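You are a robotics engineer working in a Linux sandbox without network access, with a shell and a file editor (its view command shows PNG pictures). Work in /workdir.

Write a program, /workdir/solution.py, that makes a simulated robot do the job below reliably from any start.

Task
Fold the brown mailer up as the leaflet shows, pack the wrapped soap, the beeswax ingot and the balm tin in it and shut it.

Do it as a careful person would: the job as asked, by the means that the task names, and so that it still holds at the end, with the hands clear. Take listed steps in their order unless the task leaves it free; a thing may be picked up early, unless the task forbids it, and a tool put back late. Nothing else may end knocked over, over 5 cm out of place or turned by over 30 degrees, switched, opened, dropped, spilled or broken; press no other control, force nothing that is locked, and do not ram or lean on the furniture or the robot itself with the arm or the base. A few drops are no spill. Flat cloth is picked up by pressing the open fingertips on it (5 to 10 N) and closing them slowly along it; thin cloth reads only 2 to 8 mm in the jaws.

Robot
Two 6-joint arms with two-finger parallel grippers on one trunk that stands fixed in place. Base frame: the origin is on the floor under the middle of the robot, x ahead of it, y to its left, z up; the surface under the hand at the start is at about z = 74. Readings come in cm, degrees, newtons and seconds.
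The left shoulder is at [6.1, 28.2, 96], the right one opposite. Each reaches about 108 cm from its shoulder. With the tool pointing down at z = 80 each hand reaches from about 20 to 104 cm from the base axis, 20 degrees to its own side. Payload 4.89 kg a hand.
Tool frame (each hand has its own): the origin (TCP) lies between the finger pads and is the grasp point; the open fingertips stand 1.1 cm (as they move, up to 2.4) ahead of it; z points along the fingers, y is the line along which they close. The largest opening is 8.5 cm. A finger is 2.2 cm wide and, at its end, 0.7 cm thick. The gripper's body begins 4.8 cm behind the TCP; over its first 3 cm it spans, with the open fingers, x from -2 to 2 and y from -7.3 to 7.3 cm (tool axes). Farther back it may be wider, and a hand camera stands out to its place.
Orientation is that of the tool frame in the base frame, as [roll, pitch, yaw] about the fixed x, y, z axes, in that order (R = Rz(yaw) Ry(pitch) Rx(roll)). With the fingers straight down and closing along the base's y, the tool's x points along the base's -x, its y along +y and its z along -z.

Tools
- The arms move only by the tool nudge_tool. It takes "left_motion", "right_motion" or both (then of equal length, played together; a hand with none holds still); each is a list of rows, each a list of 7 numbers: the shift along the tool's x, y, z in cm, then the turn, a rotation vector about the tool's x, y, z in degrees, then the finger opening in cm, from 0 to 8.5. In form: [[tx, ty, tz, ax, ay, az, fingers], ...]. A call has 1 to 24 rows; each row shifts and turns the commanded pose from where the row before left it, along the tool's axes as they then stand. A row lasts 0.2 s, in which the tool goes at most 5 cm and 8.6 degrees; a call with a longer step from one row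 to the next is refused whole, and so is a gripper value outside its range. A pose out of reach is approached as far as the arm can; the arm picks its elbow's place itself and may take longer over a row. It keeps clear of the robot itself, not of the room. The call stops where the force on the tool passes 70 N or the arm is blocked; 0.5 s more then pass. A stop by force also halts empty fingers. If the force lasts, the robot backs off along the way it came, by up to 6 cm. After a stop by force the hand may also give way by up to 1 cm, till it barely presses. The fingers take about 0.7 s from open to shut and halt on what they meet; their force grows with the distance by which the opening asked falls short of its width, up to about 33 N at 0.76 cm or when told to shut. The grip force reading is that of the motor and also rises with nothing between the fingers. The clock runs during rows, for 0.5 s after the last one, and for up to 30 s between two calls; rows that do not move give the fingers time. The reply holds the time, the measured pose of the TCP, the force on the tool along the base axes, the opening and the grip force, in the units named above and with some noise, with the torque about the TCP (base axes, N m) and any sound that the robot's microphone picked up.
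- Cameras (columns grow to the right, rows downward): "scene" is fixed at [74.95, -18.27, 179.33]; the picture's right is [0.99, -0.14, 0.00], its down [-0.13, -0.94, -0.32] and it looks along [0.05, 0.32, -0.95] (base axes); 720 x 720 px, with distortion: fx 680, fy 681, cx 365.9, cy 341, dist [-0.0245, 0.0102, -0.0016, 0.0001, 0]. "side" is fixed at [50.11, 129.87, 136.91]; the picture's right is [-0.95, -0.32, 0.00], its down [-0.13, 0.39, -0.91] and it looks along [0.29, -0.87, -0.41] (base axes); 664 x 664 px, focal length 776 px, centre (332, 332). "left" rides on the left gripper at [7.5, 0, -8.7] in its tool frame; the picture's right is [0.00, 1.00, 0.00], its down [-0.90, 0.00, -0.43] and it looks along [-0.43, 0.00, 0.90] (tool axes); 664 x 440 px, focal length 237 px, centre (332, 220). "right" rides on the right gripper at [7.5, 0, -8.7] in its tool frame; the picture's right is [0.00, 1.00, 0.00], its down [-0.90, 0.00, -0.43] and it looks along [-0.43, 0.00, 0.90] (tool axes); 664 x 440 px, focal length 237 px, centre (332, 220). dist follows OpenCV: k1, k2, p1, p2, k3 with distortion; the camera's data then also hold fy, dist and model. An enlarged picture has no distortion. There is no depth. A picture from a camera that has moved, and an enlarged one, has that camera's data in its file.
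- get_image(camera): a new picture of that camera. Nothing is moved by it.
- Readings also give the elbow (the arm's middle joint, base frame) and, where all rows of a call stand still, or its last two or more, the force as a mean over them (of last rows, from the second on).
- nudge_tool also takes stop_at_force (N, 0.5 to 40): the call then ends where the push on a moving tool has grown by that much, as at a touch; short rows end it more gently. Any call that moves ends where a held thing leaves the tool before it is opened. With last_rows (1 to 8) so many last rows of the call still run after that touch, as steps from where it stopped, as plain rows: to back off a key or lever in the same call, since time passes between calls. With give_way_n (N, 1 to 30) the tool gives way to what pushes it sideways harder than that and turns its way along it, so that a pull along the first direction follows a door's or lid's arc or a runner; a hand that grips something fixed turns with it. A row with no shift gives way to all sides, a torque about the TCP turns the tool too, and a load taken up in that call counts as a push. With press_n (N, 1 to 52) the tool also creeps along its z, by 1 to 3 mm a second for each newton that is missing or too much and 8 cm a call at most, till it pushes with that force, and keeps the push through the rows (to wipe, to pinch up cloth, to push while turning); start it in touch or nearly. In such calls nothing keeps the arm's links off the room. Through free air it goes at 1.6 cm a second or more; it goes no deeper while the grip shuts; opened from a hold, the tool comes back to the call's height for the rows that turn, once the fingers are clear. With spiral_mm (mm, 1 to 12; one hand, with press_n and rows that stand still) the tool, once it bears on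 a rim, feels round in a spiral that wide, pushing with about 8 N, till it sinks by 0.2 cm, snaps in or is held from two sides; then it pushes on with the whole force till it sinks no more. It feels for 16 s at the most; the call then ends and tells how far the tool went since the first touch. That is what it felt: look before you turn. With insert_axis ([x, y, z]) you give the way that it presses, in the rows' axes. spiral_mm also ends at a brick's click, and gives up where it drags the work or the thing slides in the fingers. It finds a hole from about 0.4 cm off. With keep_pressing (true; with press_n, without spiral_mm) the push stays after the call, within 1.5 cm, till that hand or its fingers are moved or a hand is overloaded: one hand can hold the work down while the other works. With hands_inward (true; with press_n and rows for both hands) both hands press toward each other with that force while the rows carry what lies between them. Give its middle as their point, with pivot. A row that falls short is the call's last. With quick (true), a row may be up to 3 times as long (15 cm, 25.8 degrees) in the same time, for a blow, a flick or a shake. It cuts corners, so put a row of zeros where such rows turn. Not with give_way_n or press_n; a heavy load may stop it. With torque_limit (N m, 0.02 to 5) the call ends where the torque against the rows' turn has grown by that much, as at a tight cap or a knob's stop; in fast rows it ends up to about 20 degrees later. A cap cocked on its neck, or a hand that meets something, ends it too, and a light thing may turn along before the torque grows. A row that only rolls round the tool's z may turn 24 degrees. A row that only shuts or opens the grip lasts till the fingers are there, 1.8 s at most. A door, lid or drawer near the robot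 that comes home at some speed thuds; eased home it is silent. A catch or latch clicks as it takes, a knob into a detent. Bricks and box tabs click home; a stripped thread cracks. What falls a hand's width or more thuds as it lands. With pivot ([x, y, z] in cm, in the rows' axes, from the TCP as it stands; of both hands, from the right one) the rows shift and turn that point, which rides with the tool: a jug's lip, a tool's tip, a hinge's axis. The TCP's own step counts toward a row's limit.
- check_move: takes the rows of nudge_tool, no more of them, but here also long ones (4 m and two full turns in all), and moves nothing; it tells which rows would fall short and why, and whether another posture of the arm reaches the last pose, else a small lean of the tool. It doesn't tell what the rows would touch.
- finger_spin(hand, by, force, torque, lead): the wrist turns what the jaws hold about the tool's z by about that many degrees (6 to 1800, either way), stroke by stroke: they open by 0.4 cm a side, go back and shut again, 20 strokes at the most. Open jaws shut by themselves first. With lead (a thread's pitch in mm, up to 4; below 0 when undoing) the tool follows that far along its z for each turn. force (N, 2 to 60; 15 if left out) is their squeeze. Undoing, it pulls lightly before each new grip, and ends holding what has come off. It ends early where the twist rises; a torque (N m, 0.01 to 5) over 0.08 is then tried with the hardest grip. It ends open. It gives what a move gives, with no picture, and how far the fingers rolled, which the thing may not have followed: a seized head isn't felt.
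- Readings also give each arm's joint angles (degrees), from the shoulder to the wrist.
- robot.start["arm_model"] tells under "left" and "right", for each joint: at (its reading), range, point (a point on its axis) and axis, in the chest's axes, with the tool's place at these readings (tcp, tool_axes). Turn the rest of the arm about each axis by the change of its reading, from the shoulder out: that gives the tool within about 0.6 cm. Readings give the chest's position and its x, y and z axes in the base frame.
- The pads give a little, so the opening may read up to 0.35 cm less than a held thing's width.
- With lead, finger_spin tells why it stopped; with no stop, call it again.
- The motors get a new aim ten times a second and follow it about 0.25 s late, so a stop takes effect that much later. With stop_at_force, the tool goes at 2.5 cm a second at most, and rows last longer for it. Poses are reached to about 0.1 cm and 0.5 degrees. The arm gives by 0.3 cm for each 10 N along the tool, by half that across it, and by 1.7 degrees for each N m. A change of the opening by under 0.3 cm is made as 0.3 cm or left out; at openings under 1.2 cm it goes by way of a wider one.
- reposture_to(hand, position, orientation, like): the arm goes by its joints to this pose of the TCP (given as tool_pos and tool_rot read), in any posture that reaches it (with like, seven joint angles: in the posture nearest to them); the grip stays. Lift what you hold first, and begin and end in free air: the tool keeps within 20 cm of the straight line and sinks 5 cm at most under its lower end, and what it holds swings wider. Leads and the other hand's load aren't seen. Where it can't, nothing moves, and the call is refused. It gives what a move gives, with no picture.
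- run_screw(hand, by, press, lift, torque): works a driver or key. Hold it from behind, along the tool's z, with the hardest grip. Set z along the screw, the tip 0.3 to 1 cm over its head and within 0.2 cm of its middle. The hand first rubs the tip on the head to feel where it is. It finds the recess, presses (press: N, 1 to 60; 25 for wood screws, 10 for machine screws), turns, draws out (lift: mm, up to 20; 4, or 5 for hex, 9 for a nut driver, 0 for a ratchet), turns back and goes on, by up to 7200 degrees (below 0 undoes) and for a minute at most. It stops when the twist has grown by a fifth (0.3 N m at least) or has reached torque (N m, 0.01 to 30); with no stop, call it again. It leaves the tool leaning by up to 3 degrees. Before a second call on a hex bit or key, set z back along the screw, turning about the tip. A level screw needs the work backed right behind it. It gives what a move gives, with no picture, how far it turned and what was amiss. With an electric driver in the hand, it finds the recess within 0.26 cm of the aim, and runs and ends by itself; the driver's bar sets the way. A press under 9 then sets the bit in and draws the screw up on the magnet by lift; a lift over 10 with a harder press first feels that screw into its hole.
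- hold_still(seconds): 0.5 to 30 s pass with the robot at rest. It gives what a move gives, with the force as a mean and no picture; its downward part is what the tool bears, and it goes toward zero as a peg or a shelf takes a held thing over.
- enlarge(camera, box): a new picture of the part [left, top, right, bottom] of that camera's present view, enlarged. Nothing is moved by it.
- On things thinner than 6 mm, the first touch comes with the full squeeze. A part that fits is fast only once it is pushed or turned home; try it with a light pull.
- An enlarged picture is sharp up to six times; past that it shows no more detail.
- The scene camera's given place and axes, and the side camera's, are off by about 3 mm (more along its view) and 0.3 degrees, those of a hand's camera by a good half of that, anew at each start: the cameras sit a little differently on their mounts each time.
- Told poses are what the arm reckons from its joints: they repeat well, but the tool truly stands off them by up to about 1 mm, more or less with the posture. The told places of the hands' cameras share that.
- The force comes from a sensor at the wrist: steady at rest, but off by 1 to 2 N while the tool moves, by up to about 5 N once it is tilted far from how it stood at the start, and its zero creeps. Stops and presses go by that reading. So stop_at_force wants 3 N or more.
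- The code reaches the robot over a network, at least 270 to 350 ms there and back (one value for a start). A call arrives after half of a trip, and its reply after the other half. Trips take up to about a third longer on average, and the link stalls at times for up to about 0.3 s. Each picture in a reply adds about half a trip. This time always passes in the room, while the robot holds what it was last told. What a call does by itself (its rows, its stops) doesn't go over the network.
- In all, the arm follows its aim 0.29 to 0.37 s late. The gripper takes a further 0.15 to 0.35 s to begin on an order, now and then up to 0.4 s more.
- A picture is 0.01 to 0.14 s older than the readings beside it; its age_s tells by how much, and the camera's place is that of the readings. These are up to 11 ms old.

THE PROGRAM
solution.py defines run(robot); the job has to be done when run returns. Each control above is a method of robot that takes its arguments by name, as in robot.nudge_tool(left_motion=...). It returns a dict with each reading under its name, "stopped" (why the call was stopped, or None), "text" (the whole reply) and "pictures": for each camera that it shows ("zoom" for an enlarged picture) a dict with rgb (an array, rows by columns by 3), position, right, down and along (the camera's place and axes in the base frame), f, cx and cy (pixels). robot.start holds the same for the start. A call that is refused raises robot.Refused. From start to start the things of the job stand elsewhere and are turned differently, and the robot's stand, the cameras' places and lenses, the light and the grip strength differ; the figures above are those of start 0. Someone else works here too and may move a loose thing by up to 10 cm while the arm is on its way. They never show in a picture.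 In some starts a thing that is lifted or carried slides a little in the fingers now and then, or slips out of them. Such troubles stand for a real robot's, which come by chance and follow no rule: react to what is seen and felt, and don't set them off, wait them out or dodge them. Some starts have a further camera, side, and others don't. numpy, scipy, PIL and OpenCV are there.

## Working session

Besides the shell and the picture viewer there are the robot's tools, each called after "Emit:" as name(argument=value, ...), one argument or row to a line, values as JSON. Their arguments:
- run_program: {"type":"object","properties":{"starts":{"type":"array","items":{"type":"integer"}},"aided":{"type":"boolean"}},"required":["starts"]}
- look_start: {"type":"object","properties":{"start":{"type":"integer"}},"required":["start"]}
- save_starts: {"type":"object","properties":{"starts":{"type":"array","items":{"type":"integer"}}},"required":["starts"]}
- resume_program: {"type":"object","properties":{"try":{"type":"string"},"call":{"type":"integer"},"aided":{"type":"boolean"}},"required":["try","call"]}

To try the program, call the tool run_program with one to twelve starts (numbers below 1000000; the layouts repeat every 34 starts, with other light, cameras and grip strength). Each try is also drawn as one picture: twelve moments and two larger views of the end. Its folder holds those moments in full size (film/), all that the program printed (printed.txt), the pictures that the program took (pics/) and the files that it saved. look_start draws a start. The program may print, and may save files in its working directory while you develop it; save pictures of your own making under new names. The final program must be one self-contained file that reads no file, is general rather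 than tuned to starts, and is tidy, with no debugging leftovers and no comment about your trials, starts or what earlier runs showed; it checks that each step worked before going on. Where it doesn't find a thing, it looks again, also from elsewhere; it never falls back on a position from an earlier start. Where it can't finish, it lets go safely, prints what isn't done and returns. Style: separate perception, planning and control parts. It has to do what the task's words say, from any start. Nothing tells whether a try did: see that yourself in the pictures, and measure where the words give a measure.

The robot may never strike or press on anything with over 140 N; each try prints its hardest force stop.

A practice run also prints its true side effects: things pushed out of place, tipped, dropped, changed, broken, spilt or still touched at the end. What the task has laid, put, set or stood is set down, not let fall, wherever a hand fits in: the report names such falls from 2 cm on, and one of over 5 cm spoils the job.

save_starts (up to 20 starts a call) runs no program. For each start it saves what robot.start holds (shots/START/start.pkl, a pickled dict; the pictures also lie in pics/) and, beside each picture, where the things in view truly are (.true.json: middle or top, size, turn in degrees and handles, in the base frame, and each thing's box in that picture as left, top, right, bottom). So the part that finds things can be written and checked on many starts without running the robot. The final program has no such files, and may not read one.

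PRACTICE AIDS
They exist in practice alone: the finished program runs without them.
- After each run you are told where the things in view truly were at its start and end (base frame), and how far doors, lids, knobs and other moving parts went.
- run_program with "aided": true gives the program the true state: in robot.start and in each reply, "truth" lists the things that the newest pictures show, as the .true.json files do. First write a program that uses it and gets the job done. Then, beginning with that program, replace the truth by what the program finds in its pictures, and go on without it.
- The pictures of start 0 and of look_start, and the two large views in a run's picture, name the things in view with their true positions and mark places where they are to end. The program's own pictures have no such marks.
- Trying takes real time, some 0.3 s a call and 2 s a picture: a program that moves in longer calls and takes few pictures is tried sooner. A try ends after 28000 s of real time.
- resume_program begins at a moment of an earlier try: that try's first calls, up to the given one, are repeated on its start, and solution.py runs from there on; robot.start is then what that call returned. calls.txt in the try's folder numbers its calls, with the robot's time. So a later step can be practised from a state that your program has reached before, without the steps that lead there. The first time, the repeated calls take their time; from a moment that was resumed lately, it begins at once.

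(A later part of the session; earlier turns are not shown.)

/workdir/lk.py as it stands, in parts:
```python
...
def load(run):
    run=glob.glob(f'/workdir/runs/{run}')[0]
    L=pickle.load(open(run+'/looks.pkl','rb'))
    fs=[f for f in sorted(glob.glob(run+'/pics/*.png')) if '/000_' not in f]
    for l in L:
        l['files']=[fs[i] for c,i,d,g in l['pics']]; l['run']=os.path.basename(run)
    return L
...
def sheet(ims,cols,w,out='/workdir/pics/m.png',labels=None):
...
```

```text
truly, parts that move: brown mailer left outer wall turns from 90 (shut) to 0 (open) degrees: 0 at the start, 0 to 90.4 on the way, 89.6 at the end; brown mailer left wall top turns from 90 (shut) to 0 (open) degrees: 0 at the start, 0 to 99.1 on the way, 92 at the end; brown mailer left back ear turns from 90 (shut) to 0 (open) degrees: 0 at the start, -1.2 to 156.5 on the way, 89.6 at the end; brown mailer left inner wall turns from 90 (shut) to 0 (open) degrees: 0 at the start, 0 to 106 on the way, 87.4 at the end; brown mailer left front ear turns from 90 (shut) to 0 (open) degrees: -0 at the start, -6.5 to 153.1 on the way, 89.6 at the end; brown mailer back wall turns from 90 (shut) to 0 (open) degrees: -0 at the start, -1.7 to 139.4 on the way, 90.9 at the end; brown mailer left lid wing turns from 90 (shut) to 0 (open) degrees: 0 at the start, 0 to 151.4 on the way, 89.1 at the end; brown mailer front wall turns from 90 (shut) to 0 (open) degrees: 0 at the start, -2.4 to 138.1 on the way, 89.3 at the end
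The mailer is folded, packed and shut.

start 330: the program ran to its end; ended at 829 s after 354 calls; force stops 0; side effects: none; picture: runs/068_start330/film.png
truly, at the start (base frame, cm): brown mailer middle [74.5, 23.8, 74.1], turned -46.0 degrees; wrapped soap middle [77.2, -30.1, 75.8], turned -163.0 degrees; brown mailer inside top [74.8, 24.1, 74.3], turned -46.0 degrees; beeswax ingot middle [74.7, -22.3, 75.7], turned -163.0 degrees; balm tin middle [72.3, -14.4, 75.7], turned -163.0 degrees; brown mailer left front ear middle [58.6, 26.4, 74.1], turned to -0.0 degrees (shut 90.0, open 0.0); brown mailer front wall middle [67.4, 17.0, 74.1], turned to 0.0 degrees (shut 90.0, open 0.0); brown mailer left outer wall middle [65.0, 33.7, 74.1], turned to -0.0 degrees (shut 90.0, open 0.0); brown mailer left wall top middle [62.4, 36.4, 74.1], turned to 0.0 degrees (shut 90.0, open 0.0); brown mailer left inner wall middle [59.8, 39.0, 74.1], turned to 0.0 degrees (shut 90.0, open 0.0); order board middle [74.7, -22.3, 74.4], turned -163.0 degrees; brown mailer right front ear middle [76.4, 7.8, 74.1], turned to -0.0 degrees (shut 90.0, open 0.0); brown mailer left back ear middle [72.5, 39.8, 74.1], turned to 0.0 degrees (shut 90.0, open 0.0); brown mailer back wall middle [81.6, 30.6, 74.1], turned to -0.0 degrees (shut 90.0, open 0.0); brown mailer right outer wall middle [84.0, 13.9, 74.1], turned to 0.0 degrees (shut 90.0, open 0.0); brown mailer right wall top middle [86.6, 11.2, 74.1], turned to 0.0 degrees (shut 90.0, open 0.0)
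truly, at the end (base frame, cm): brown mailer middle [69.5, 22.3, 74.1], turned -91.0 degrees; wrapped soap middle [69.8, 28.2, 75.2], turned -179.0 degrees; brown mailer inside top [69.9, 22.3, 74.3], turned -91.0 degrees; beeswax ingot middle [69.8, 15.8, 75.1], turned 178.0 degrees; balm tin middle [71.1, 21.6, 75.1], turned -163.0 degrees; brown mailer left wall top middle [69.6, 32.3, 80.9], turned to 92.1 degrees (shut 90.0, open 0.0); brown mailer left front ear middle [66.1, 32.3, 77.5], turned to 89.6 degrees (shut 90.0, open 0.0); brown mailer right wall top middle [69.4, 12.3, 81.0], turned to 90.4 degrees (shut 90.0, open 0.0); brown mailer right front ear middle [65.9, 12.3, 77.5], turned to 89.6 degrees (shut 90.0, open 0.0); brown mailer left outer wall middle [69.6, 32.6, 77.6], turned to 89.6 degrees (shut 90.0, open 0.0); brown mailer right outer wall middle [69.4, 11.9, 77.6], turned to 89.6 degrees (shut 90.0, open 0.0); brown mailer left inner wall middle [69.6, 31.9, 77.6], turned to 87.3 degrees (shut 90.0, open 0.0); brown mailer left lid wing middle [69.7, 31.5, 78.2], turned to 89.7 degrees (shut 90.0, open 0.0); brown mailer right inner wall middle [69.4, 12.6, 77.6], turned to 89.0 degrees (shut 90.0, open 0.0); brown mailer right lid wing middle [69.5, 13.0, 78.2], turned to 89.1 degrees (shut 90.0, open 0.0); brown mailer left back ear middle [73.1, 32.2, 77.4], turned to 89.6 degrees (shut 90.0, open 0.0)
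truly, parts that move: brown mailer left front ear turns from 90 (shut) to 0 (open) degrees: -0 at the start, -7.4 to 154.3 on the way, 89.6 at the end; brown mailer front wall turns from 90 (shut) to 0 (open) degrees: 0 at the start, -1.6 to 138.6 on the way, 89.3 at the end; brown mailer left outer wall turns from 90 (shut) to 0 (open) degrees: -0 at the start, -0 to 90.4 on the way, 89.6 at the end; brown mailer left wall top turns from 90 (shut) to 0 (open) degrees: 0 at the start, 0 to 99 on the way, 92.1 at the end; brown mailer left inner wall turns from 90 (shut) to 0 (open) degrees: 0 at the start, 0 to 108.8 on the way, 87.3 at the end; brown mailer right front ear turns from 90 (shut) to 0 (open) degrees: -0 at the start, -7.4 to 144.8 on the way, 89.6 at the end; brown mailer left back ear turns from 90 (shut) to 0 (open) degrees: 0 at the start, -1.1 to 154.6 on the way, 89.6 at the end; brown mailer back wall turns from 90 (shut) to 0 (open) degrees: -0 at the start, -0.7 to 138.9 on the way, 91 at the end
The mailer is folded, packed and shut.

start 331: the program ran to its end; ended at 853 s after 370 calls; force stops 0; side effects: none; picture: runs/068_start331/film.png
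truly, at the start (base frame, cm): brown mailer middle [78.1, 24.3, 74.1], turned -35.0 degrees; wrapped soap middle [77.9, -27.1, 75.8], turned -167.0 degrees; brown mailer inside top [78.4, 24.6, 74.3], turned -35.0 degrees; beeswax ingot middle [76.1, -19.1, 75.7], turned -167.0 degrees; balm tin middle [74.2, -11.1, 75.7], turned -167.0 degrees; brown mailer left front ear middle [62.1, 23.7, 74.1], turned to -0.0 degrees (shut 90.0, open 0.0); order board middle [76.1, -19.1, 74.4], turned -167.0 degrees; brown mailer left outer wall middle [66.8, 32.1, 74.1], turned to -0.0 degrees (shut 90.0, open 0.0); brown mailer left wall top middle [63.8, 34.2, 74.1], turned to 0.0 degrees (shut 90.0, open 0.0); brown mailer left inner wall middle [60.7, 36.3, 74.1], turned to 0.0 degrees (shut 90.0, open 0.0); brown mailer front wall middle [72.6, 16.2, 74.1], turned to 0.0 degrees (shut 90.0, open 0.0); brown mailer left back ear middle [73.1, 39.6, 74.1], turned to 0.0 degrees (shut 90.0, open 0.0); brown mailer back wall middle [83.7, 32.4, 74.1], turned to -0.0 degrees (shut 90.0, open 0.0); brown mailer right front ear middle [83.2, 9.0, 74.1], turned to -0.0 degrees (shut 90.0, open 0.0); brown mailer right outer wall middle [89.4, 16.5, 74.1], turned to 0.0 degrees (shut 90.0, open 0.0)
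truly, at the end (base frame, cm): brown mailer middle [69.8, 22.3, 74.1], turned -90.0 degrees; wrapped soap middle [70.1, 28.2, 75.2], turned -179.0 degrees; brown mailer inside top [70.2, 22.3, 74.3], turned -90.0 degrees; beeswax ingot middle [70.2, 15.8, 75.1], turned 174.0 degrees; balm tin middle [71.4, 21.6, 75.1], turned -167.0 degrees; brown mailer left wall top middle [69.9, 32.3, 80.9], turned to 91.8 degrees (shut 90.0, open 0.0); brown mailer left front ear middle [66.3, 32.3, 77.5], turned to 89.6 degrees (shut 90.0, open 0.0); brown mailer right wall top middle [69.8, 12.2, 81.0], turned to 89.6 degrees (shut 90.0, open 0.0); brown mailer right front ear middle [66.3, 12.3, 77.5], turned to 89.6 degrees (shut 90.0, open 0.0); brown mailer left outer wall middle [69.9, 32.6, 77.6], turned to 89.6 degrees (shut 90.0, open 0.0); brown mailer right outer wall middle [69.8, 11.9, 77.6], turned to 89.6 degrees (shut 90.0, open 0.0); brown mailer left inner wall middle [69.9, 31.9, 77.6], turned to 87.6 degrees (shut 90.0, open 0.0); brown mailer left lid wing middle [69.9, 31.5, 78.2], turned to 89.2 degrees (shut 90.0, open 0.0); brown mailer right inner wall middle [69.8, 12.6, 77.6], turned to 89.8 degrees (shut 90.0, open 0.0); brown mailer right lid wing middle [69.9, 13.0, 78.2], turned to 89.1 degrees (shut 90.0, open 0.0); brown mailer left back ear middle [73.3, 32.3, 77.4], turned to 89.6 degrees (shut 90.0, open 0.0)
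truly, parts that move: brown mailer left front ear turns from 90 (shut) to 0 (open) degrees: -0 at the start, -8.3 to 154.7 on the way, 89.6 at the end; brown mailer left outer wall turns from 90 (shut) to 0 (open) degrees: -0 at the start, -0 to 90.4 on the way, 89.6 at the end; brown mailer left wall top turns from 90 (shut) to 0 (open) degrees: 0 at the start, 0 to 98.9 on the way, 91.8 at the end; brown mailer left inner wall turns from 90 (shut) to 0 (open) degrees: 0 at the start, 0 to 110.8 on the way, 87.6 at the end; brown mailer front wall turns from 90 (shut) to 0 (open) degrees: 0 at the start, -1.8 to 139 on the way, 89.3 at the end; brown mailer left back ear turns from 90 (shut) to 0 (open) degrees: 0 at the start, -1.1 to 154.9 on the way, 89.6 at the end; brown mailer back wall turns from 90 (shut) to 0 (open) degrees: -0 at the start, -0.7 to 137.5 on the way, 91 at the end; brown mailer right front ear turns from 90 (shut) to 0 (open) degrees: -0 at the start, -8.3 to 143.7 on the way, 89.6 at the end
The mailer is folded, packed and shut.

start 332: the program ran to its end; ended at 859 s after 353 calls; force stops 0; side effects: none; picture: runs/068_start332/film.png
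truly, at the start (base frame, cm): brown mailer middle [77.5, 14.5, 74.1], turned -47.0 degrees; wrapped soap middle [82.9, -19.5, 75.8], turned -100.0 degrees; brown mailer inside top [77.8, 14.8, 74.3], turned -47.0 degrees; beeswax ingot middle [74.9, -18.1, 75.7], turned -100.0 degrees; balm tin middle [66.8, -16.7, 75.7], turned -100.0 degrees; brown mailer left outer wall middle [68.1, 24.5, 74.1], turned to 0.0 degrees (shut 90.0, open 0.0); brown mailer left wall top middle [65.6, 27.2, 74.1], turned to 0.0 degrees (shut 90.0, open 0.0); brown mailer left inner wall middle [63.0, 29.9, 74.1], turned to 0.0 degrees (shut 90.0, open 0.0); brown mailer left back ear middle [75.8, 30.5, 74.1], turned to 0.0 degrees (shut 90.0, open 0.0); brown mailer left front ear middle [61.7, 17.3, 74.1], turned to -0.0 degrees (shut 90.0, open 0.0); order board middle [74.9, -18.1, 74.4], turned -100.0 degrees; brown mailer back wall middle [84.7, 21.2, 74.1], turned to -0.0 degrees (shut 90.0, open 0.0); brown mailer front wall middle [70.4, 7.8, 74.1], turned to 0.0 degrees (shut 90.0, open 0.0); brown mailer left lid wing middle [83.7, 36.4, 74.1], turned to 0.0 degrees (shut 90.0, open 0.0); brown mailer lid middle [91.7, 27.8, 74.1], turned to -0.0 degrees (shut 90.0, open 0.0); brown mailer right outer wall middle [86.9, 4.5, 74.1], turned to 0.0 degrees (shut 90.0, open 0.0)
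truly, at the end (base frame, cm): brown mailer middle [69.6, 22.4, 74.1], turned -91.0 degrees; wrapped soap middle [70.0, 28.4, 75.2], turned 180.0 degrees; brown mailer inside top [70.0, 22.4, 74.3], turned -91.0 degrees; beeswax ingot middle [69.6, 16.0, 75.1], turned 176.0 degrees; balm tin middle [71.1, 21.7, 75.1], turned -102.0 degrees; brown mailer left wall top middle [69.8, 32.4, 80.9], turned to 92.0 degrees (shut 90.0, open 0.0); brown mailer left front ear middle [66.2, 32.4, 77.5], turned to 89.6 degrees (shut 90.0, open 0.0); brown mailer right wall top middle [69.4, 12.3, 81.0], turned to 88.7 degrees (shut 90.0, open 0.0); brown mailer right front ear middle [65.8, 12.4, 77.5], turned to 89.6 degrees (shut 90.0, open 0.0); brown mailer left outer wall middle [69.8, 32.7, 77.6], turned to 89.6 degrees (shut 90.0, open 0.0); brown mailer right outer wall middle [69.3, 12.0, 77.6], turned to 89.6 degrees (shut 90.0, open 0.0); brown mailer left inner wall middle [69.8, 32.0, 77.6], turned to 87.4 degrees (shut 90.0, open 0.0); brown mailer left lid wing middle [69.8, 31.6, 78.2], turned to 89.1 degrees (shut 90.0, open 0.0); brown mailer right inner wall middle [69.4, 12.7, 77.6], turned to 90.7 degrees (shut 90.0, open 0.0); brown mailer right lid wing middle [69.4, 13.1, 78.2], turned to 89.2 degrees (shut 90.0, open 0.0); brown mailer left back ear middle [73.2, 32.3, 77.4], turned to 89.6 degrees (shut 90.0, open 0.0)
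truly, parts that move: brown mailer left outer wall turns from 90 (shut) to 0 (open) degrees: 0 at the start, 0 to 90.4 on the way, 89.6 at the end; brown mailer left wall top turns from 90 (shut) to 0 (open) degrees: 0 at the start, 0 to 99.1 on the way, 92 at the end; brown mailer left inner wall turns from 90 (shut) to 0 (open) degrees: 0 at the start, 0 to 109.5 on the way, 87.4 at the end; brown mailer left back ear turns from 90 (shut) to 0 (open) degrees: 0 at the start, -1.2 to 154.2 on the way, 89.6 at the end; brown mailer left front ear turns from 90 (shut) to 0 (open) degrees: -0 at the start, -8.2 to 154.7 on the way, 89.6 at the end; brown mailer back wall turns from 90 (shut) to 0 (open) degrees: -0 at the start, -0.8 to 139.1 on the way, 91 at the end; brown mailer front wall turns from 90 (shut) to 0 (open) degrees: 0 at the start, -1.7 to 139 on the way, 89.3 at the end; brown mailer left lid wing turns from 90 (shut) to 0 (open) degrees: 0 at the start, 0 to 150.6 on the way, 89.1 at the end
The mailer is folded, packed and shut.

start 333: the program ran to its end; ended at 814 s after 352 calls; force stops 0; side effects: none; picture: runs/068_start333/film.png
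truly, at the start (base frame, cm): brown mailer middle [76.2, 24.6, 74.1], turned -64.0 degrees; wrapped soap middle [78.1, -14.2, 75.8], turned 1.0 degrees; brown mailer inside top [76.5, 24.8, 74.3], turned -64.0 degrees; beeswax ingot middle [78.3, -22.4, 75.7], turned 1.0 degrees; balm tin middle [78.4, -30.6, 75.7], turned 1.0 degrees; order board middle [78.3, -22.4, 74.4], turned 1.0 degrees; brown mailer left outer wall middle [70.1, 37.0, 74.1], turned to 0.0 degrees (shut 90.0, open 0.0); brown mailer left front ear middle [61.8, 32.0, 74.1], turned to -0.0 degrees (shut 90.0, open 0.0); brown mailer left wall top middle [68.5, 40.3, 74.1], turned to 0.0 degrees (shut 90.0, open 0.0); brown mailer left inner wall middle [66.9, 43.6, 74.1], turned to 0.0 degrees (shut 90.0, open 0.0); brown mailer front wall middle [67.4, 20.3, 74.1], turned to 0.0 degrees (shut 90.0, open 0.0); brown mailer left back ear middle [79.2, 40.4, 74.1], turned to 0.0 degrees (shut 90.0, open 0.0); brown mailer back wall middle [85.0, 28.9, 74.1], turned to -0.0 degrees (shut 90.0, open 0.0); brown mailer left lid wing middle [88.6, 43.7, 74.1], turned to 0.0 degrees (shut 90.0, open 0.0); brown mailer right front ear middle [73.1, 8.8, 74.1], turned to -0.0 degrees (shut 90.0, open 0.0); brown mailer right outer wall middle [82.2, 12.3, 74.1], turned to 0.0 degrees (shut 90.0, open 0.0)
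truly, at the end (base frame, cm): brown mailer middle [69.4, 22.4, 74.1], turned -91.0 degrees; wrapped soap middle [69.7, 28.3, 75.2], turned 0.0 degrees; brown mailer inside top [69.8, 22.4, 74.3], turned -91.0 degrees; beeswax ingot middle [69.8, 16.1, 75.1], turned -1.0 degrees; balm tin middle [70.9, 21.8, 75.1], turned 1.0 degrees; brown mailer left wall top middle [69.5, 32.5, 80.9], turned to 92.1 degrees (shut 90.0, open 0.0); brown mailer left front ear middle [65.9, 32.5, 77.5], turned to 89.6 degrees (shut 90.0, open 0.0); brown mailer right wall top middle [69.3, 12.4, 80.9], turned to 91.7 degrees (shut 90.0, open 0.0); brown mailer right front ear middle [65.7, 12.5, 77.5], turned to 89.6 degrees (shut 90.0, open 0.0); brown mailer left outer wall middle [69.5, 32.8, 77.6], turned to 89.6 degrees (shut 90.0, open 0.0); brown mailer right outer wall middle [69.3, 12.1, 77.6], turned to 89.6 degrees (shut 90.0, open 0.0); brown mailer left inner wall middle [69.5, 32.1, 77.6], turned to 87.3 degrees (shut 90.0, open 0.0); brown mailer left lid wing middle [69.5, 31.7, 78.2], turned to 89.7 degrees (shut 90.0, open 0.0); brown mailer right inner wall middle [69.3, 12.8, 77.6], turned to 87.7 degrees (shut 90.0, open 0.0); brown mailer right lid wing middle [69.4, 13.2, 78.2], turned to 89.1 degrees (shut 90.0, open 0.0); brown mailer left back ear middle [72.9, 32.4, 77.4], turned to 89.6 degrees (shut 90.0, open 0.0)
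truly, parts that move: brown mailer left outer wall turns from 90 (shut) to 0 (open) degrees: 0 at the start, 0 to 90.4 on the way, 89.6 at the end; brown mailer left front ear turns from 90 (shut) to 0 (open) degrees: -0 at the start, -6.8 to 155.4 on the way, 89.6 at the end; brown mailer left wall top turns from 90 (shut) to 0 (open) degrees: 0 at the start, 0 to 98.9 on the way, 92.1 at the end; brown mailer left inner wall turns from 90 (shut) to 0 (open) degrees: 0 at the start, 0 to 109 on the way, 87.3 at the end; brown mailer front wall turns from 90 (shut) to 0 (open) degrees: 0 at the start, -2.1 to 138.2 on the way, 89.3 at the end; brown mailer left back ear turns from 90 (shut) to 0 (open) degrees: 0 at the start, -1.2 to 156.5 on the way, 89.6 at the end; brown mailer back wall turns from 90 (shut) to 0 (open) degrees: -0 at the start, -1.5 to 139.3 on the way, 91 at the end; brown mailer left lid wing turns from 90 (shut) to 0 (open) degrees: 0 at the start, -0.1 to 151.3 on the way, 89.7 at the end
The mailer is folded, packed and shut.

start 334: the program ran to its end; ended at 831 s after 353 calls; force stops 0; side effects: none; picture: runs/068_start334/film.png
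truly, at the start (base frame, cm): brown mailer middle [77.4, 27.0, 74.1], turned -70.0 degrees; wrapped soap middle [72.3, -7.4, 75.8], turned 97.0 degrees; brown mailer inside top [77.8, 27.2, 74.3], turned -70.0 degrees; beeswax ingot middle [80.4, -6.5, 75.7], turned 97.0 degrees; balm tin middle [88.6, -5.5, 75.7], turned 97.0 degrees; brown mailer left front ear middle [63.9, 35.8, 74.1], turned to -0.0 degrees (shut 90.0, open 0.0); brown mailer left outer wall middle [72.7, 39.9, 74.1], turned to 0.0 degrees (shut 90.0, open 0.0); brown mailer left wall top middle [71.4, 43.4, 74.1], turned to 0.0 degrees (shut 90.0, open 0.0); brown mailer left inner wall middle [70.1, 46.9, 74.1], turned to 0.0 degrees (shut 90.0, open 0.0); brown mailer front wall middle [68.2, 23.7, 74.1], turned to 0.0 degrees (shut 90.0, open 0.0); brown mailer left back ear middle [82.0, 42.5, 74.1], turned to 0.0 degrees (shut 90.0, open 0.0); order board middle [80.4, -6.5, 74.4], turned 97.0 degrees; brown mailer back wall middle [86.6, 30.4, 74.1], turned to 0.0 degrees (shut 90.0, open 0.0); brown mailer right front ear middle [72.8, 11.6, 74.1], turned to -0.0 degrees (shut 90.0, open 0.0); brown mailer left lid wing middle [91.7, 44.8, 74.1], turned to 0.0 degrees (shut 90.0, open 0.0); brown mailer right outer wall middle [82.2, 14.1, 74.1], turned to 0.0 degrees (shut 90.0, open 0.0)
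truly, at the end (base frame, cm): brown mailer middle [69.5, 24.3, 74.1], turned -90.0 degrees; wrapped soap middle [69.7, 29.9, 75.2], turned 1.0 degrees; brown mailer inside top [69.9, 24.3, 74.3], turned -90.0 degrees; beeswax ingot middle [69.7, 17.7, 75.1], turned -3.0 degrees; balm tin middle [70.9, 23.5, 75.1], turned 97.0 degrees; brown mailer left wall top middle [69.5, 34.3, 80.9], turned to 91.6 degrees (shut 90.0, open 0.0); brown mailer left front ear middle [65.9, 34.3, 77.5], turned to 89.6 degrees (shut 90.0, open 0.0); brown mailer right wall top middle [69.5, 14.3, 80.9], turned to 90.7 degrees (shut 90.0, open 0.0); brown mailer right front ear middle [65.9, 14.3, 77.5], turned to 89.6 degrees (shut 90.0, open 0.0); brown mailer left outer wall middle [69.5, 34.7, 77.6], turned to 89.6 degrees (shut 90.0, open 0.0); brown mailer right outer wall middle [69.5, 14.0, 77.6], turned to 89.6 degrees (shut 90.0, open 0.0); brown mailer left inner wall middle [69.5, 33.9, 77.6], turned to 87.8 degrees (shut 90.0, open 0.0); brown mailer left lid wing middle [69.5, 33.5, 78.2], turned to 89.1 degrees (shut 90.0, open 0.0); brown mailer right inner wall middle [69.5, 14.7, 77.6], turned to 88.7 degrees (shut 90.0, open 0.0); brown mailer right lid wing middle [69.5, 15.1, 78.2], turned to 89.1 degrees (shut 90.0, open 0.0); brown mailer left back ear middle [73.0, 34.3, 77.4], turned to 89.6 degrees (shut 90.0, open 0.0)
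truly, parts that move: brown mailer left front ear turns from 90 (shut) to 0 (open) degrees: -0 at the start, -5.8 to 156.2 on the way, 89.6 at the end; brown mailer left outer wall turns from 90 (shut) to 0 (open) degrees: 0 at the start, 0 to 90.4 on the way, 89.6 at the end; brown mailer left wall top turns from 90 (shut) to 0 (open) degrees: 0 at the start, 0 to 98.7 on the way, 91.6 at the end; brown mailer left inner wall turns from 90 (shut) to 0 (open) degrees: 0 at the start, 0 to 109.4 on the way, 87.8 at the end; brown mailer front wall turns from 90 (shut) to 0 (open) degrees: 0 at the start, -1.7 to 137.7 on the way, 89.3 at the end; brown mailer left back ear turns from 90 (shut) to 0 (open) degrees: 0 at the start, -1.2 to 155 on the way, 89.6 at the end; brown mailer back wall turns from 90 (shut) to 0 (open) degrees: 0 at the start, -0.9 to 139.3 on the way, 91 at the end; brown mailer right front ear turns from 90 (shut) to 0 (open) degrees: -0 at the start, -5.8 to 145.1 on the way, 89.6 at the end
The mailer is folded, packed and shut.

start 335: the program ran to its end; ended at 854 s after 365 calls; force stops 0; side effects: none; picture: runs/068_start335/film.png
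truly, at the start (base frame, cm): brown mailer middle [75.8, 39.5, 74.1], turned -141.0 degrees; wrapped soap middle [89.3, -0.4, 75.8], turned -98.0 degrees; brown mailer inside top [76.0, 39.1, 74.3], turned -141.0 degrees; beeswax ingot middle [81.2, 0.7, 75.7], turned -98.0 degrees; balm tin middle [73.1, 1.9, 75.7], turned -98.0 degrees; brown mailer right front ear middle [59.7, 38.8, 74.1], turned to -0.0 degrees (shut 90.0, open 0.0); brown mailer front wall middle [69.6, 47.0, 74.1], turned to 0.0 degrees (shut 90.0, open 0.0); brown mailer right wall top middle [62.2, 28.4, 74.1], turned to 0.0 degrees (shut 90.0, open 0.0); brown mailer right outer wall middle [65.1, 30.7, 74.1], turned to 0.0 degrees (shut 90.0, open 0.0); brown mailer right inner wall middle [59.4, 26.0, 74.1], turned to 0.0 degrees (shut 90.0, open 0.0); brown mailer right back ear middle [71.9, 23.8, 74.1], turned to 0.0 degrees (shut 90.0, open 0.0); brown mailer left front ear middle [79.6, 55.1, 74.1], turned to -0.0 degrees (shut 90.0, open 0.0); brown mailer back wall middle [82.0, 31.9, 74.1], turned to -0.0 degrees (shut 90.0, open 0.0); brown mailer left outer wall middle [86.4, 48.2, 74.1], turned to 0.0 degrees (shut 90.0, open 0.0); order board middle [81.2, 0.7, 74.4], turned -98.0 degrees
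truly, at the end (base frame, cm): brown mailer middle [69.4, 24.1, 74.1], turned -91.0 degrees; wrapped soap middle [69.9, 29.8, 75.2], turned -180.0 degrees; brown mailer inside top [69.8, 24.1, 74.3], turned -91.0 degrees; beeswax ingot middle [69.5, 17.5, 75.1], turned 175.0 degrees; balm tin middle [71.1, 23.2, 75.1], turned -99.0 degrees; brown mailer right wall top middle [69.2, 14.1, 80.9], turned to 91.8 degrees (shut 90.0, open 0.0); brown mailer left wall top middle [69.7, 34.1, 80.9], turned to 92.0 degrees (shut 90.0, open 0.0); brown mailer left front ear middle [66.1, 34.2, 77.5], turned to 89.6 degrees (shut 90.0, open 0.0); brown mailer right front ear middle [65.7, 14.2, 77.5], turned to 89.6 degrees (shut 90.0, open 0.0); brown mailer right outer wall middle [69.2, 13.8, 77.6], turned to 89.6 degrees (shut 90.0, open 0.0); brown mailer left outer wall middle [69.7, 34.5, 77.6], turned to 89.6 degrees (shut 90.0, open 0.0); brown mailer right inner wall middle [69.2, 14.5, 77.6], turned to 87.6 degrees (shut 90.0, open 0.0); brown mailer right lid wing middle [69.3, 14.9, 78.2], turned to 89.3 degrees (shut 90.0, open 0.0); brown mailer left inner wall middle [69.6, 33.7, 77.6], turned to 87.3 degrees (shut 90.0, open 0.0); brown mailer left lid wing middle [69.7, 33.3, 78.2], turned to 89.6 degrees (shut 90.0, open 0.0); brown mailer right back ear middle [72.7, 14.0, 77.4], turned to 89.6 degrees (shut 90.0, open 0.0)
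truly, parts that move: brown mailer right front ear turns from 90 (shut) to 0 (open) degrees: -0 at the start, -5.4 to 144.5 on the way, 89.6 at the end; brown mailer front wall turns from 90 (shut) to 0 (open) degrees: 0 at the start, -1.8 to 137.5 on the way, 89.3 at the end; brown mailer right wall top turns from 90 (shut) to 0 (open) degrees: 0 at the start, -0.7 to 98.3 on the way, 91.8 at the end; brown mailer right outer wall turns from 90 (shut) to 0 (open) degrees: 0 at the start, 0 to 94.8 on the way, 89.6 at the end; brown mailer right inner wall turns from 90 (shut) to 0 (open) degrees: 0 at the start, 0 to 108.7 on the way, 87.6 at the end; brown mailer right back ear turns from 90 (shut) to 0 (open) degrees: 0 at the start, -6.7 to 139.5 on the way, 89.6 at the end; brown mailer left front ear turns from 90 (shut) to 0 (open) degrees: -0 at the start, -5.4 to 156.1 on the way, 89.6 at the end; brown mailer back wall turns from 90 (shut) to 0 (open) degrees: -0 at the start, -1 to 138.9 on the way, 91 at the end
Setback: the beeswax ingot is no longer where it was seen
The mailer is folded, packed and shut.
```

```bash
cd /workdir && md5sum solution.py && cat lk.py && ls runs/068_start324 runs/068_start324/film && ls runs/068_start324/pics | tail -8 && for r in runs/068_start*; do echo "$r: $(cat $r/printed.txt | tr '\n' '|')"; done; grep -il "thud" runs/068_start*/calls.txt; tail -5 runs/068_start324/calls.txt | cut -c1-300
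```

```text
19aa9326aff8d0d1b0a8d77c8af81293  solution.py
"""loader for recorded looks"""
import pickle,glob,json,os
import numpy as np, cv2
from PIL import Image
def load(run):
    run=glob.glob(f'/workdir/runs/{run}')[0]
    L=pickle.load(open(run+'/looks.pkl','rb'))
    fs=[f for f in sorted(glob.glob(run+'/pics/*.png')) if '/000_' not in f]
    for l in L:
        l['files']=[fs[i] for c,i,d,g in l['pics']]; l['run']=os.path.basename(run)
    return L
def at(run,n): return min(load(run),key=lambda l:abs(l['n']-n))
def pic(l,k):
    d=dict(l['pics'][k][2]); d['rgb']=np.array(Image.open(l['files'][k]).convert('RGB')); return d
def sheet(ims,cols,w,out='/workdir/pics/m.png',labels=None):
    ims=[cv2.resize(i,(w,int(i.shape[0]*w/i.shape[1])),interpolation=cv2.INTER_AREA if i.shape[1]>w else cv2.INTER_CUBIC) for i in ims]
    h=max(i.shape[0] for i in ims); rows=(len(ims)+cols-1)//cols
    W=np.zeros((rows*h,cols*w,3),np.uint8)
    for k,i in enumerate(ims):
        if i.ndim==2: i=np.dstack([i]*3)
        i=np.ascontiguousarray(i)
        if labels: cv2.putText(i,str(labels[k]),(3,14),0,0.45,(255,0,0),1,cv2.LINE_AA)
        W[k//cols*h:k//cols*h+i.shape[0],k%cols*w:k%cols*w+w]=i
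    Image.fromarray(W).save(out)
if __name__=='__main__':
    import sys
    ims=[];lab=[]
    for a in sys.argv[2:]:
        run,n=a.split(':'); l=at(run,int(n))
        for k in range(len(l['pics'])): ims.append(pic(l,k)['rgb']); lab.append(f"{run} {l['n']} {l['pics'][k][0]}")
    sheet(ims,3,int(sys.argv[1]),labels=lab)
runs/068_start324:
calls.txt
film
film.png
pics
printed.txt
solution.py

runs/068_start324/film:
00_0s.png
01_24s.png
02_62s.png
03_100s.png
04_148s.png
05_190s.png
06_268s.png
07_339s.png
08_474s.png
09_589s.png
10_774s.png
11_834s.png
395_zoom.json
395_zoom.png
402_left.json
402_left.png
403_right.json
403_right.png
404_zoom.json
404_zoom.png
runs/068_start324: The mailer is folded, packed and shut.|
runs/068_start325: The mailer is folded, packed and shut.|
runs/068_start326: The mailer is folded, packed and shut.|
runs/068_start327: The mailer is folded, packed and shut.|
runs/068_start328: The mailer is folded, packed and shut.|
runs/068_start329: The mailer is folded, packed and shut.|
runs/068_start330: The mailer is folded, packed and shut.|
runs/068_start331: The mailer is folded, packed and shut.|
runs/068_start332: The mailer is folded, packed and shut.|
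runs/068_start333: The mailer is folded, packed and shut.|
runs/068_start334: The mailer is folded, packed and shut.|
runs/068_start335: Setback: the beeswax ingot is no longer where it was seen|The mailer is folded, packed and shut.|
351 827.8 s nudge_tool
352 832.7 s nudge_tool
353 833.1 s get_image
354 833.6 s get_image
355 834.1 s enlarge
```

View /workdir/runs/068_start335/film.png

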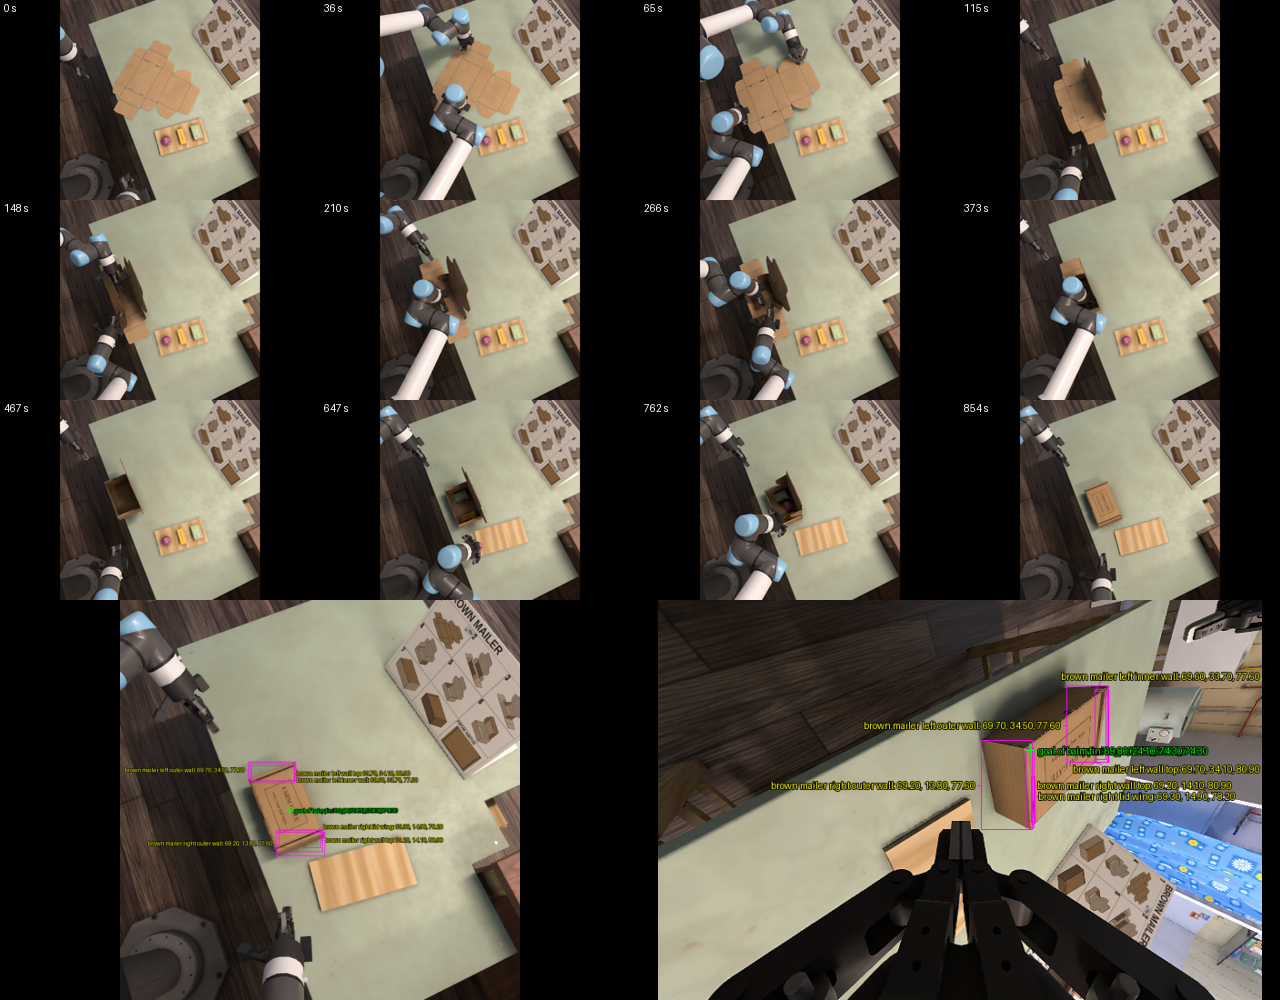

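```bash
cd /workdir && cat runs/068_start324/pics/402_left.json | head -c 900; echo; cat > endsheet.py <<'E'
import glob,json,numpy as np,lk
from PIL import Image
ys={'249':None,'318':None,'324':22.0,'325':24.5,'326':24.1,'327':22.3,'328':21.9,'329':22.2,'330':22.3,'331':22.3,'332':22.4,'333':22.4,'334':24.3,'335':24.1}
runs=sorted(glob.glob('runs/067_start*'))+sorted(glob.glob('runs/068_start*'))
def crop(f,y):
    d=json.load(open(f[:-4]+'.json')); im=np.array(Image.open(f).convert('RGB'))
    p=np.array(d['position']); R=np.array([d['right'],d['down'],d['along']])
    if np.abs(p).max()<5: p=p*100
    pts=np.array([[69.5+a,y+b,c] for a in(-7,7) for b in(-11,11) for c in(74,81.5)])
    q=(pts-p)@R.T; uv=q[:,:2]/q[:,2:]*d['f']+[d['cx'],d['cy']]
    c=(uv.min(0)+uv.max(0))/2; h=(uv.max(0)-uv.min(0)).max()/2+6
    return np.array(Image.fromarray(im).crop((int(c[0]-h),int(c[1]-h),int(c[0]+h),int(c[1]+h))))
for cam in('left','right'):
    ims=[];lab=[]
    for r in runs:
        s=r.split('start')[1]; f=sorted(glob.glob(f'{r}/pics/*_{cam}.png'))[-1]
        ims.append(crop(f,ys[s] or 23)); lab.append(s)
    lk.sheet(ims,5,300,out=f'/workdir/pics/end_{cam}.png',labels=lab)
ims=[np.array(Image.open(sorted(glob.glob(f'{r}/pics/*_zoom.png'))[-1]).convert('RGB')) for r in runs]
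lk.sheet(ims,5,300,out='/workdir/pics/end_zoom.png',labels=[r.split('start')[1] for r in runs])
E
python3 endsheet.py
```

```text
{"position": [50.82, 50.24, 94.77], "right": [-0.2702, 0.7178, -0.6418], "down": [0.7529, 0.573, 0.3239], "along": [0.6002, -0.3956, -0.6951], "f": 236.6, "cx": 332.0, "cy": 220.0, "age_s": 0.089}
```

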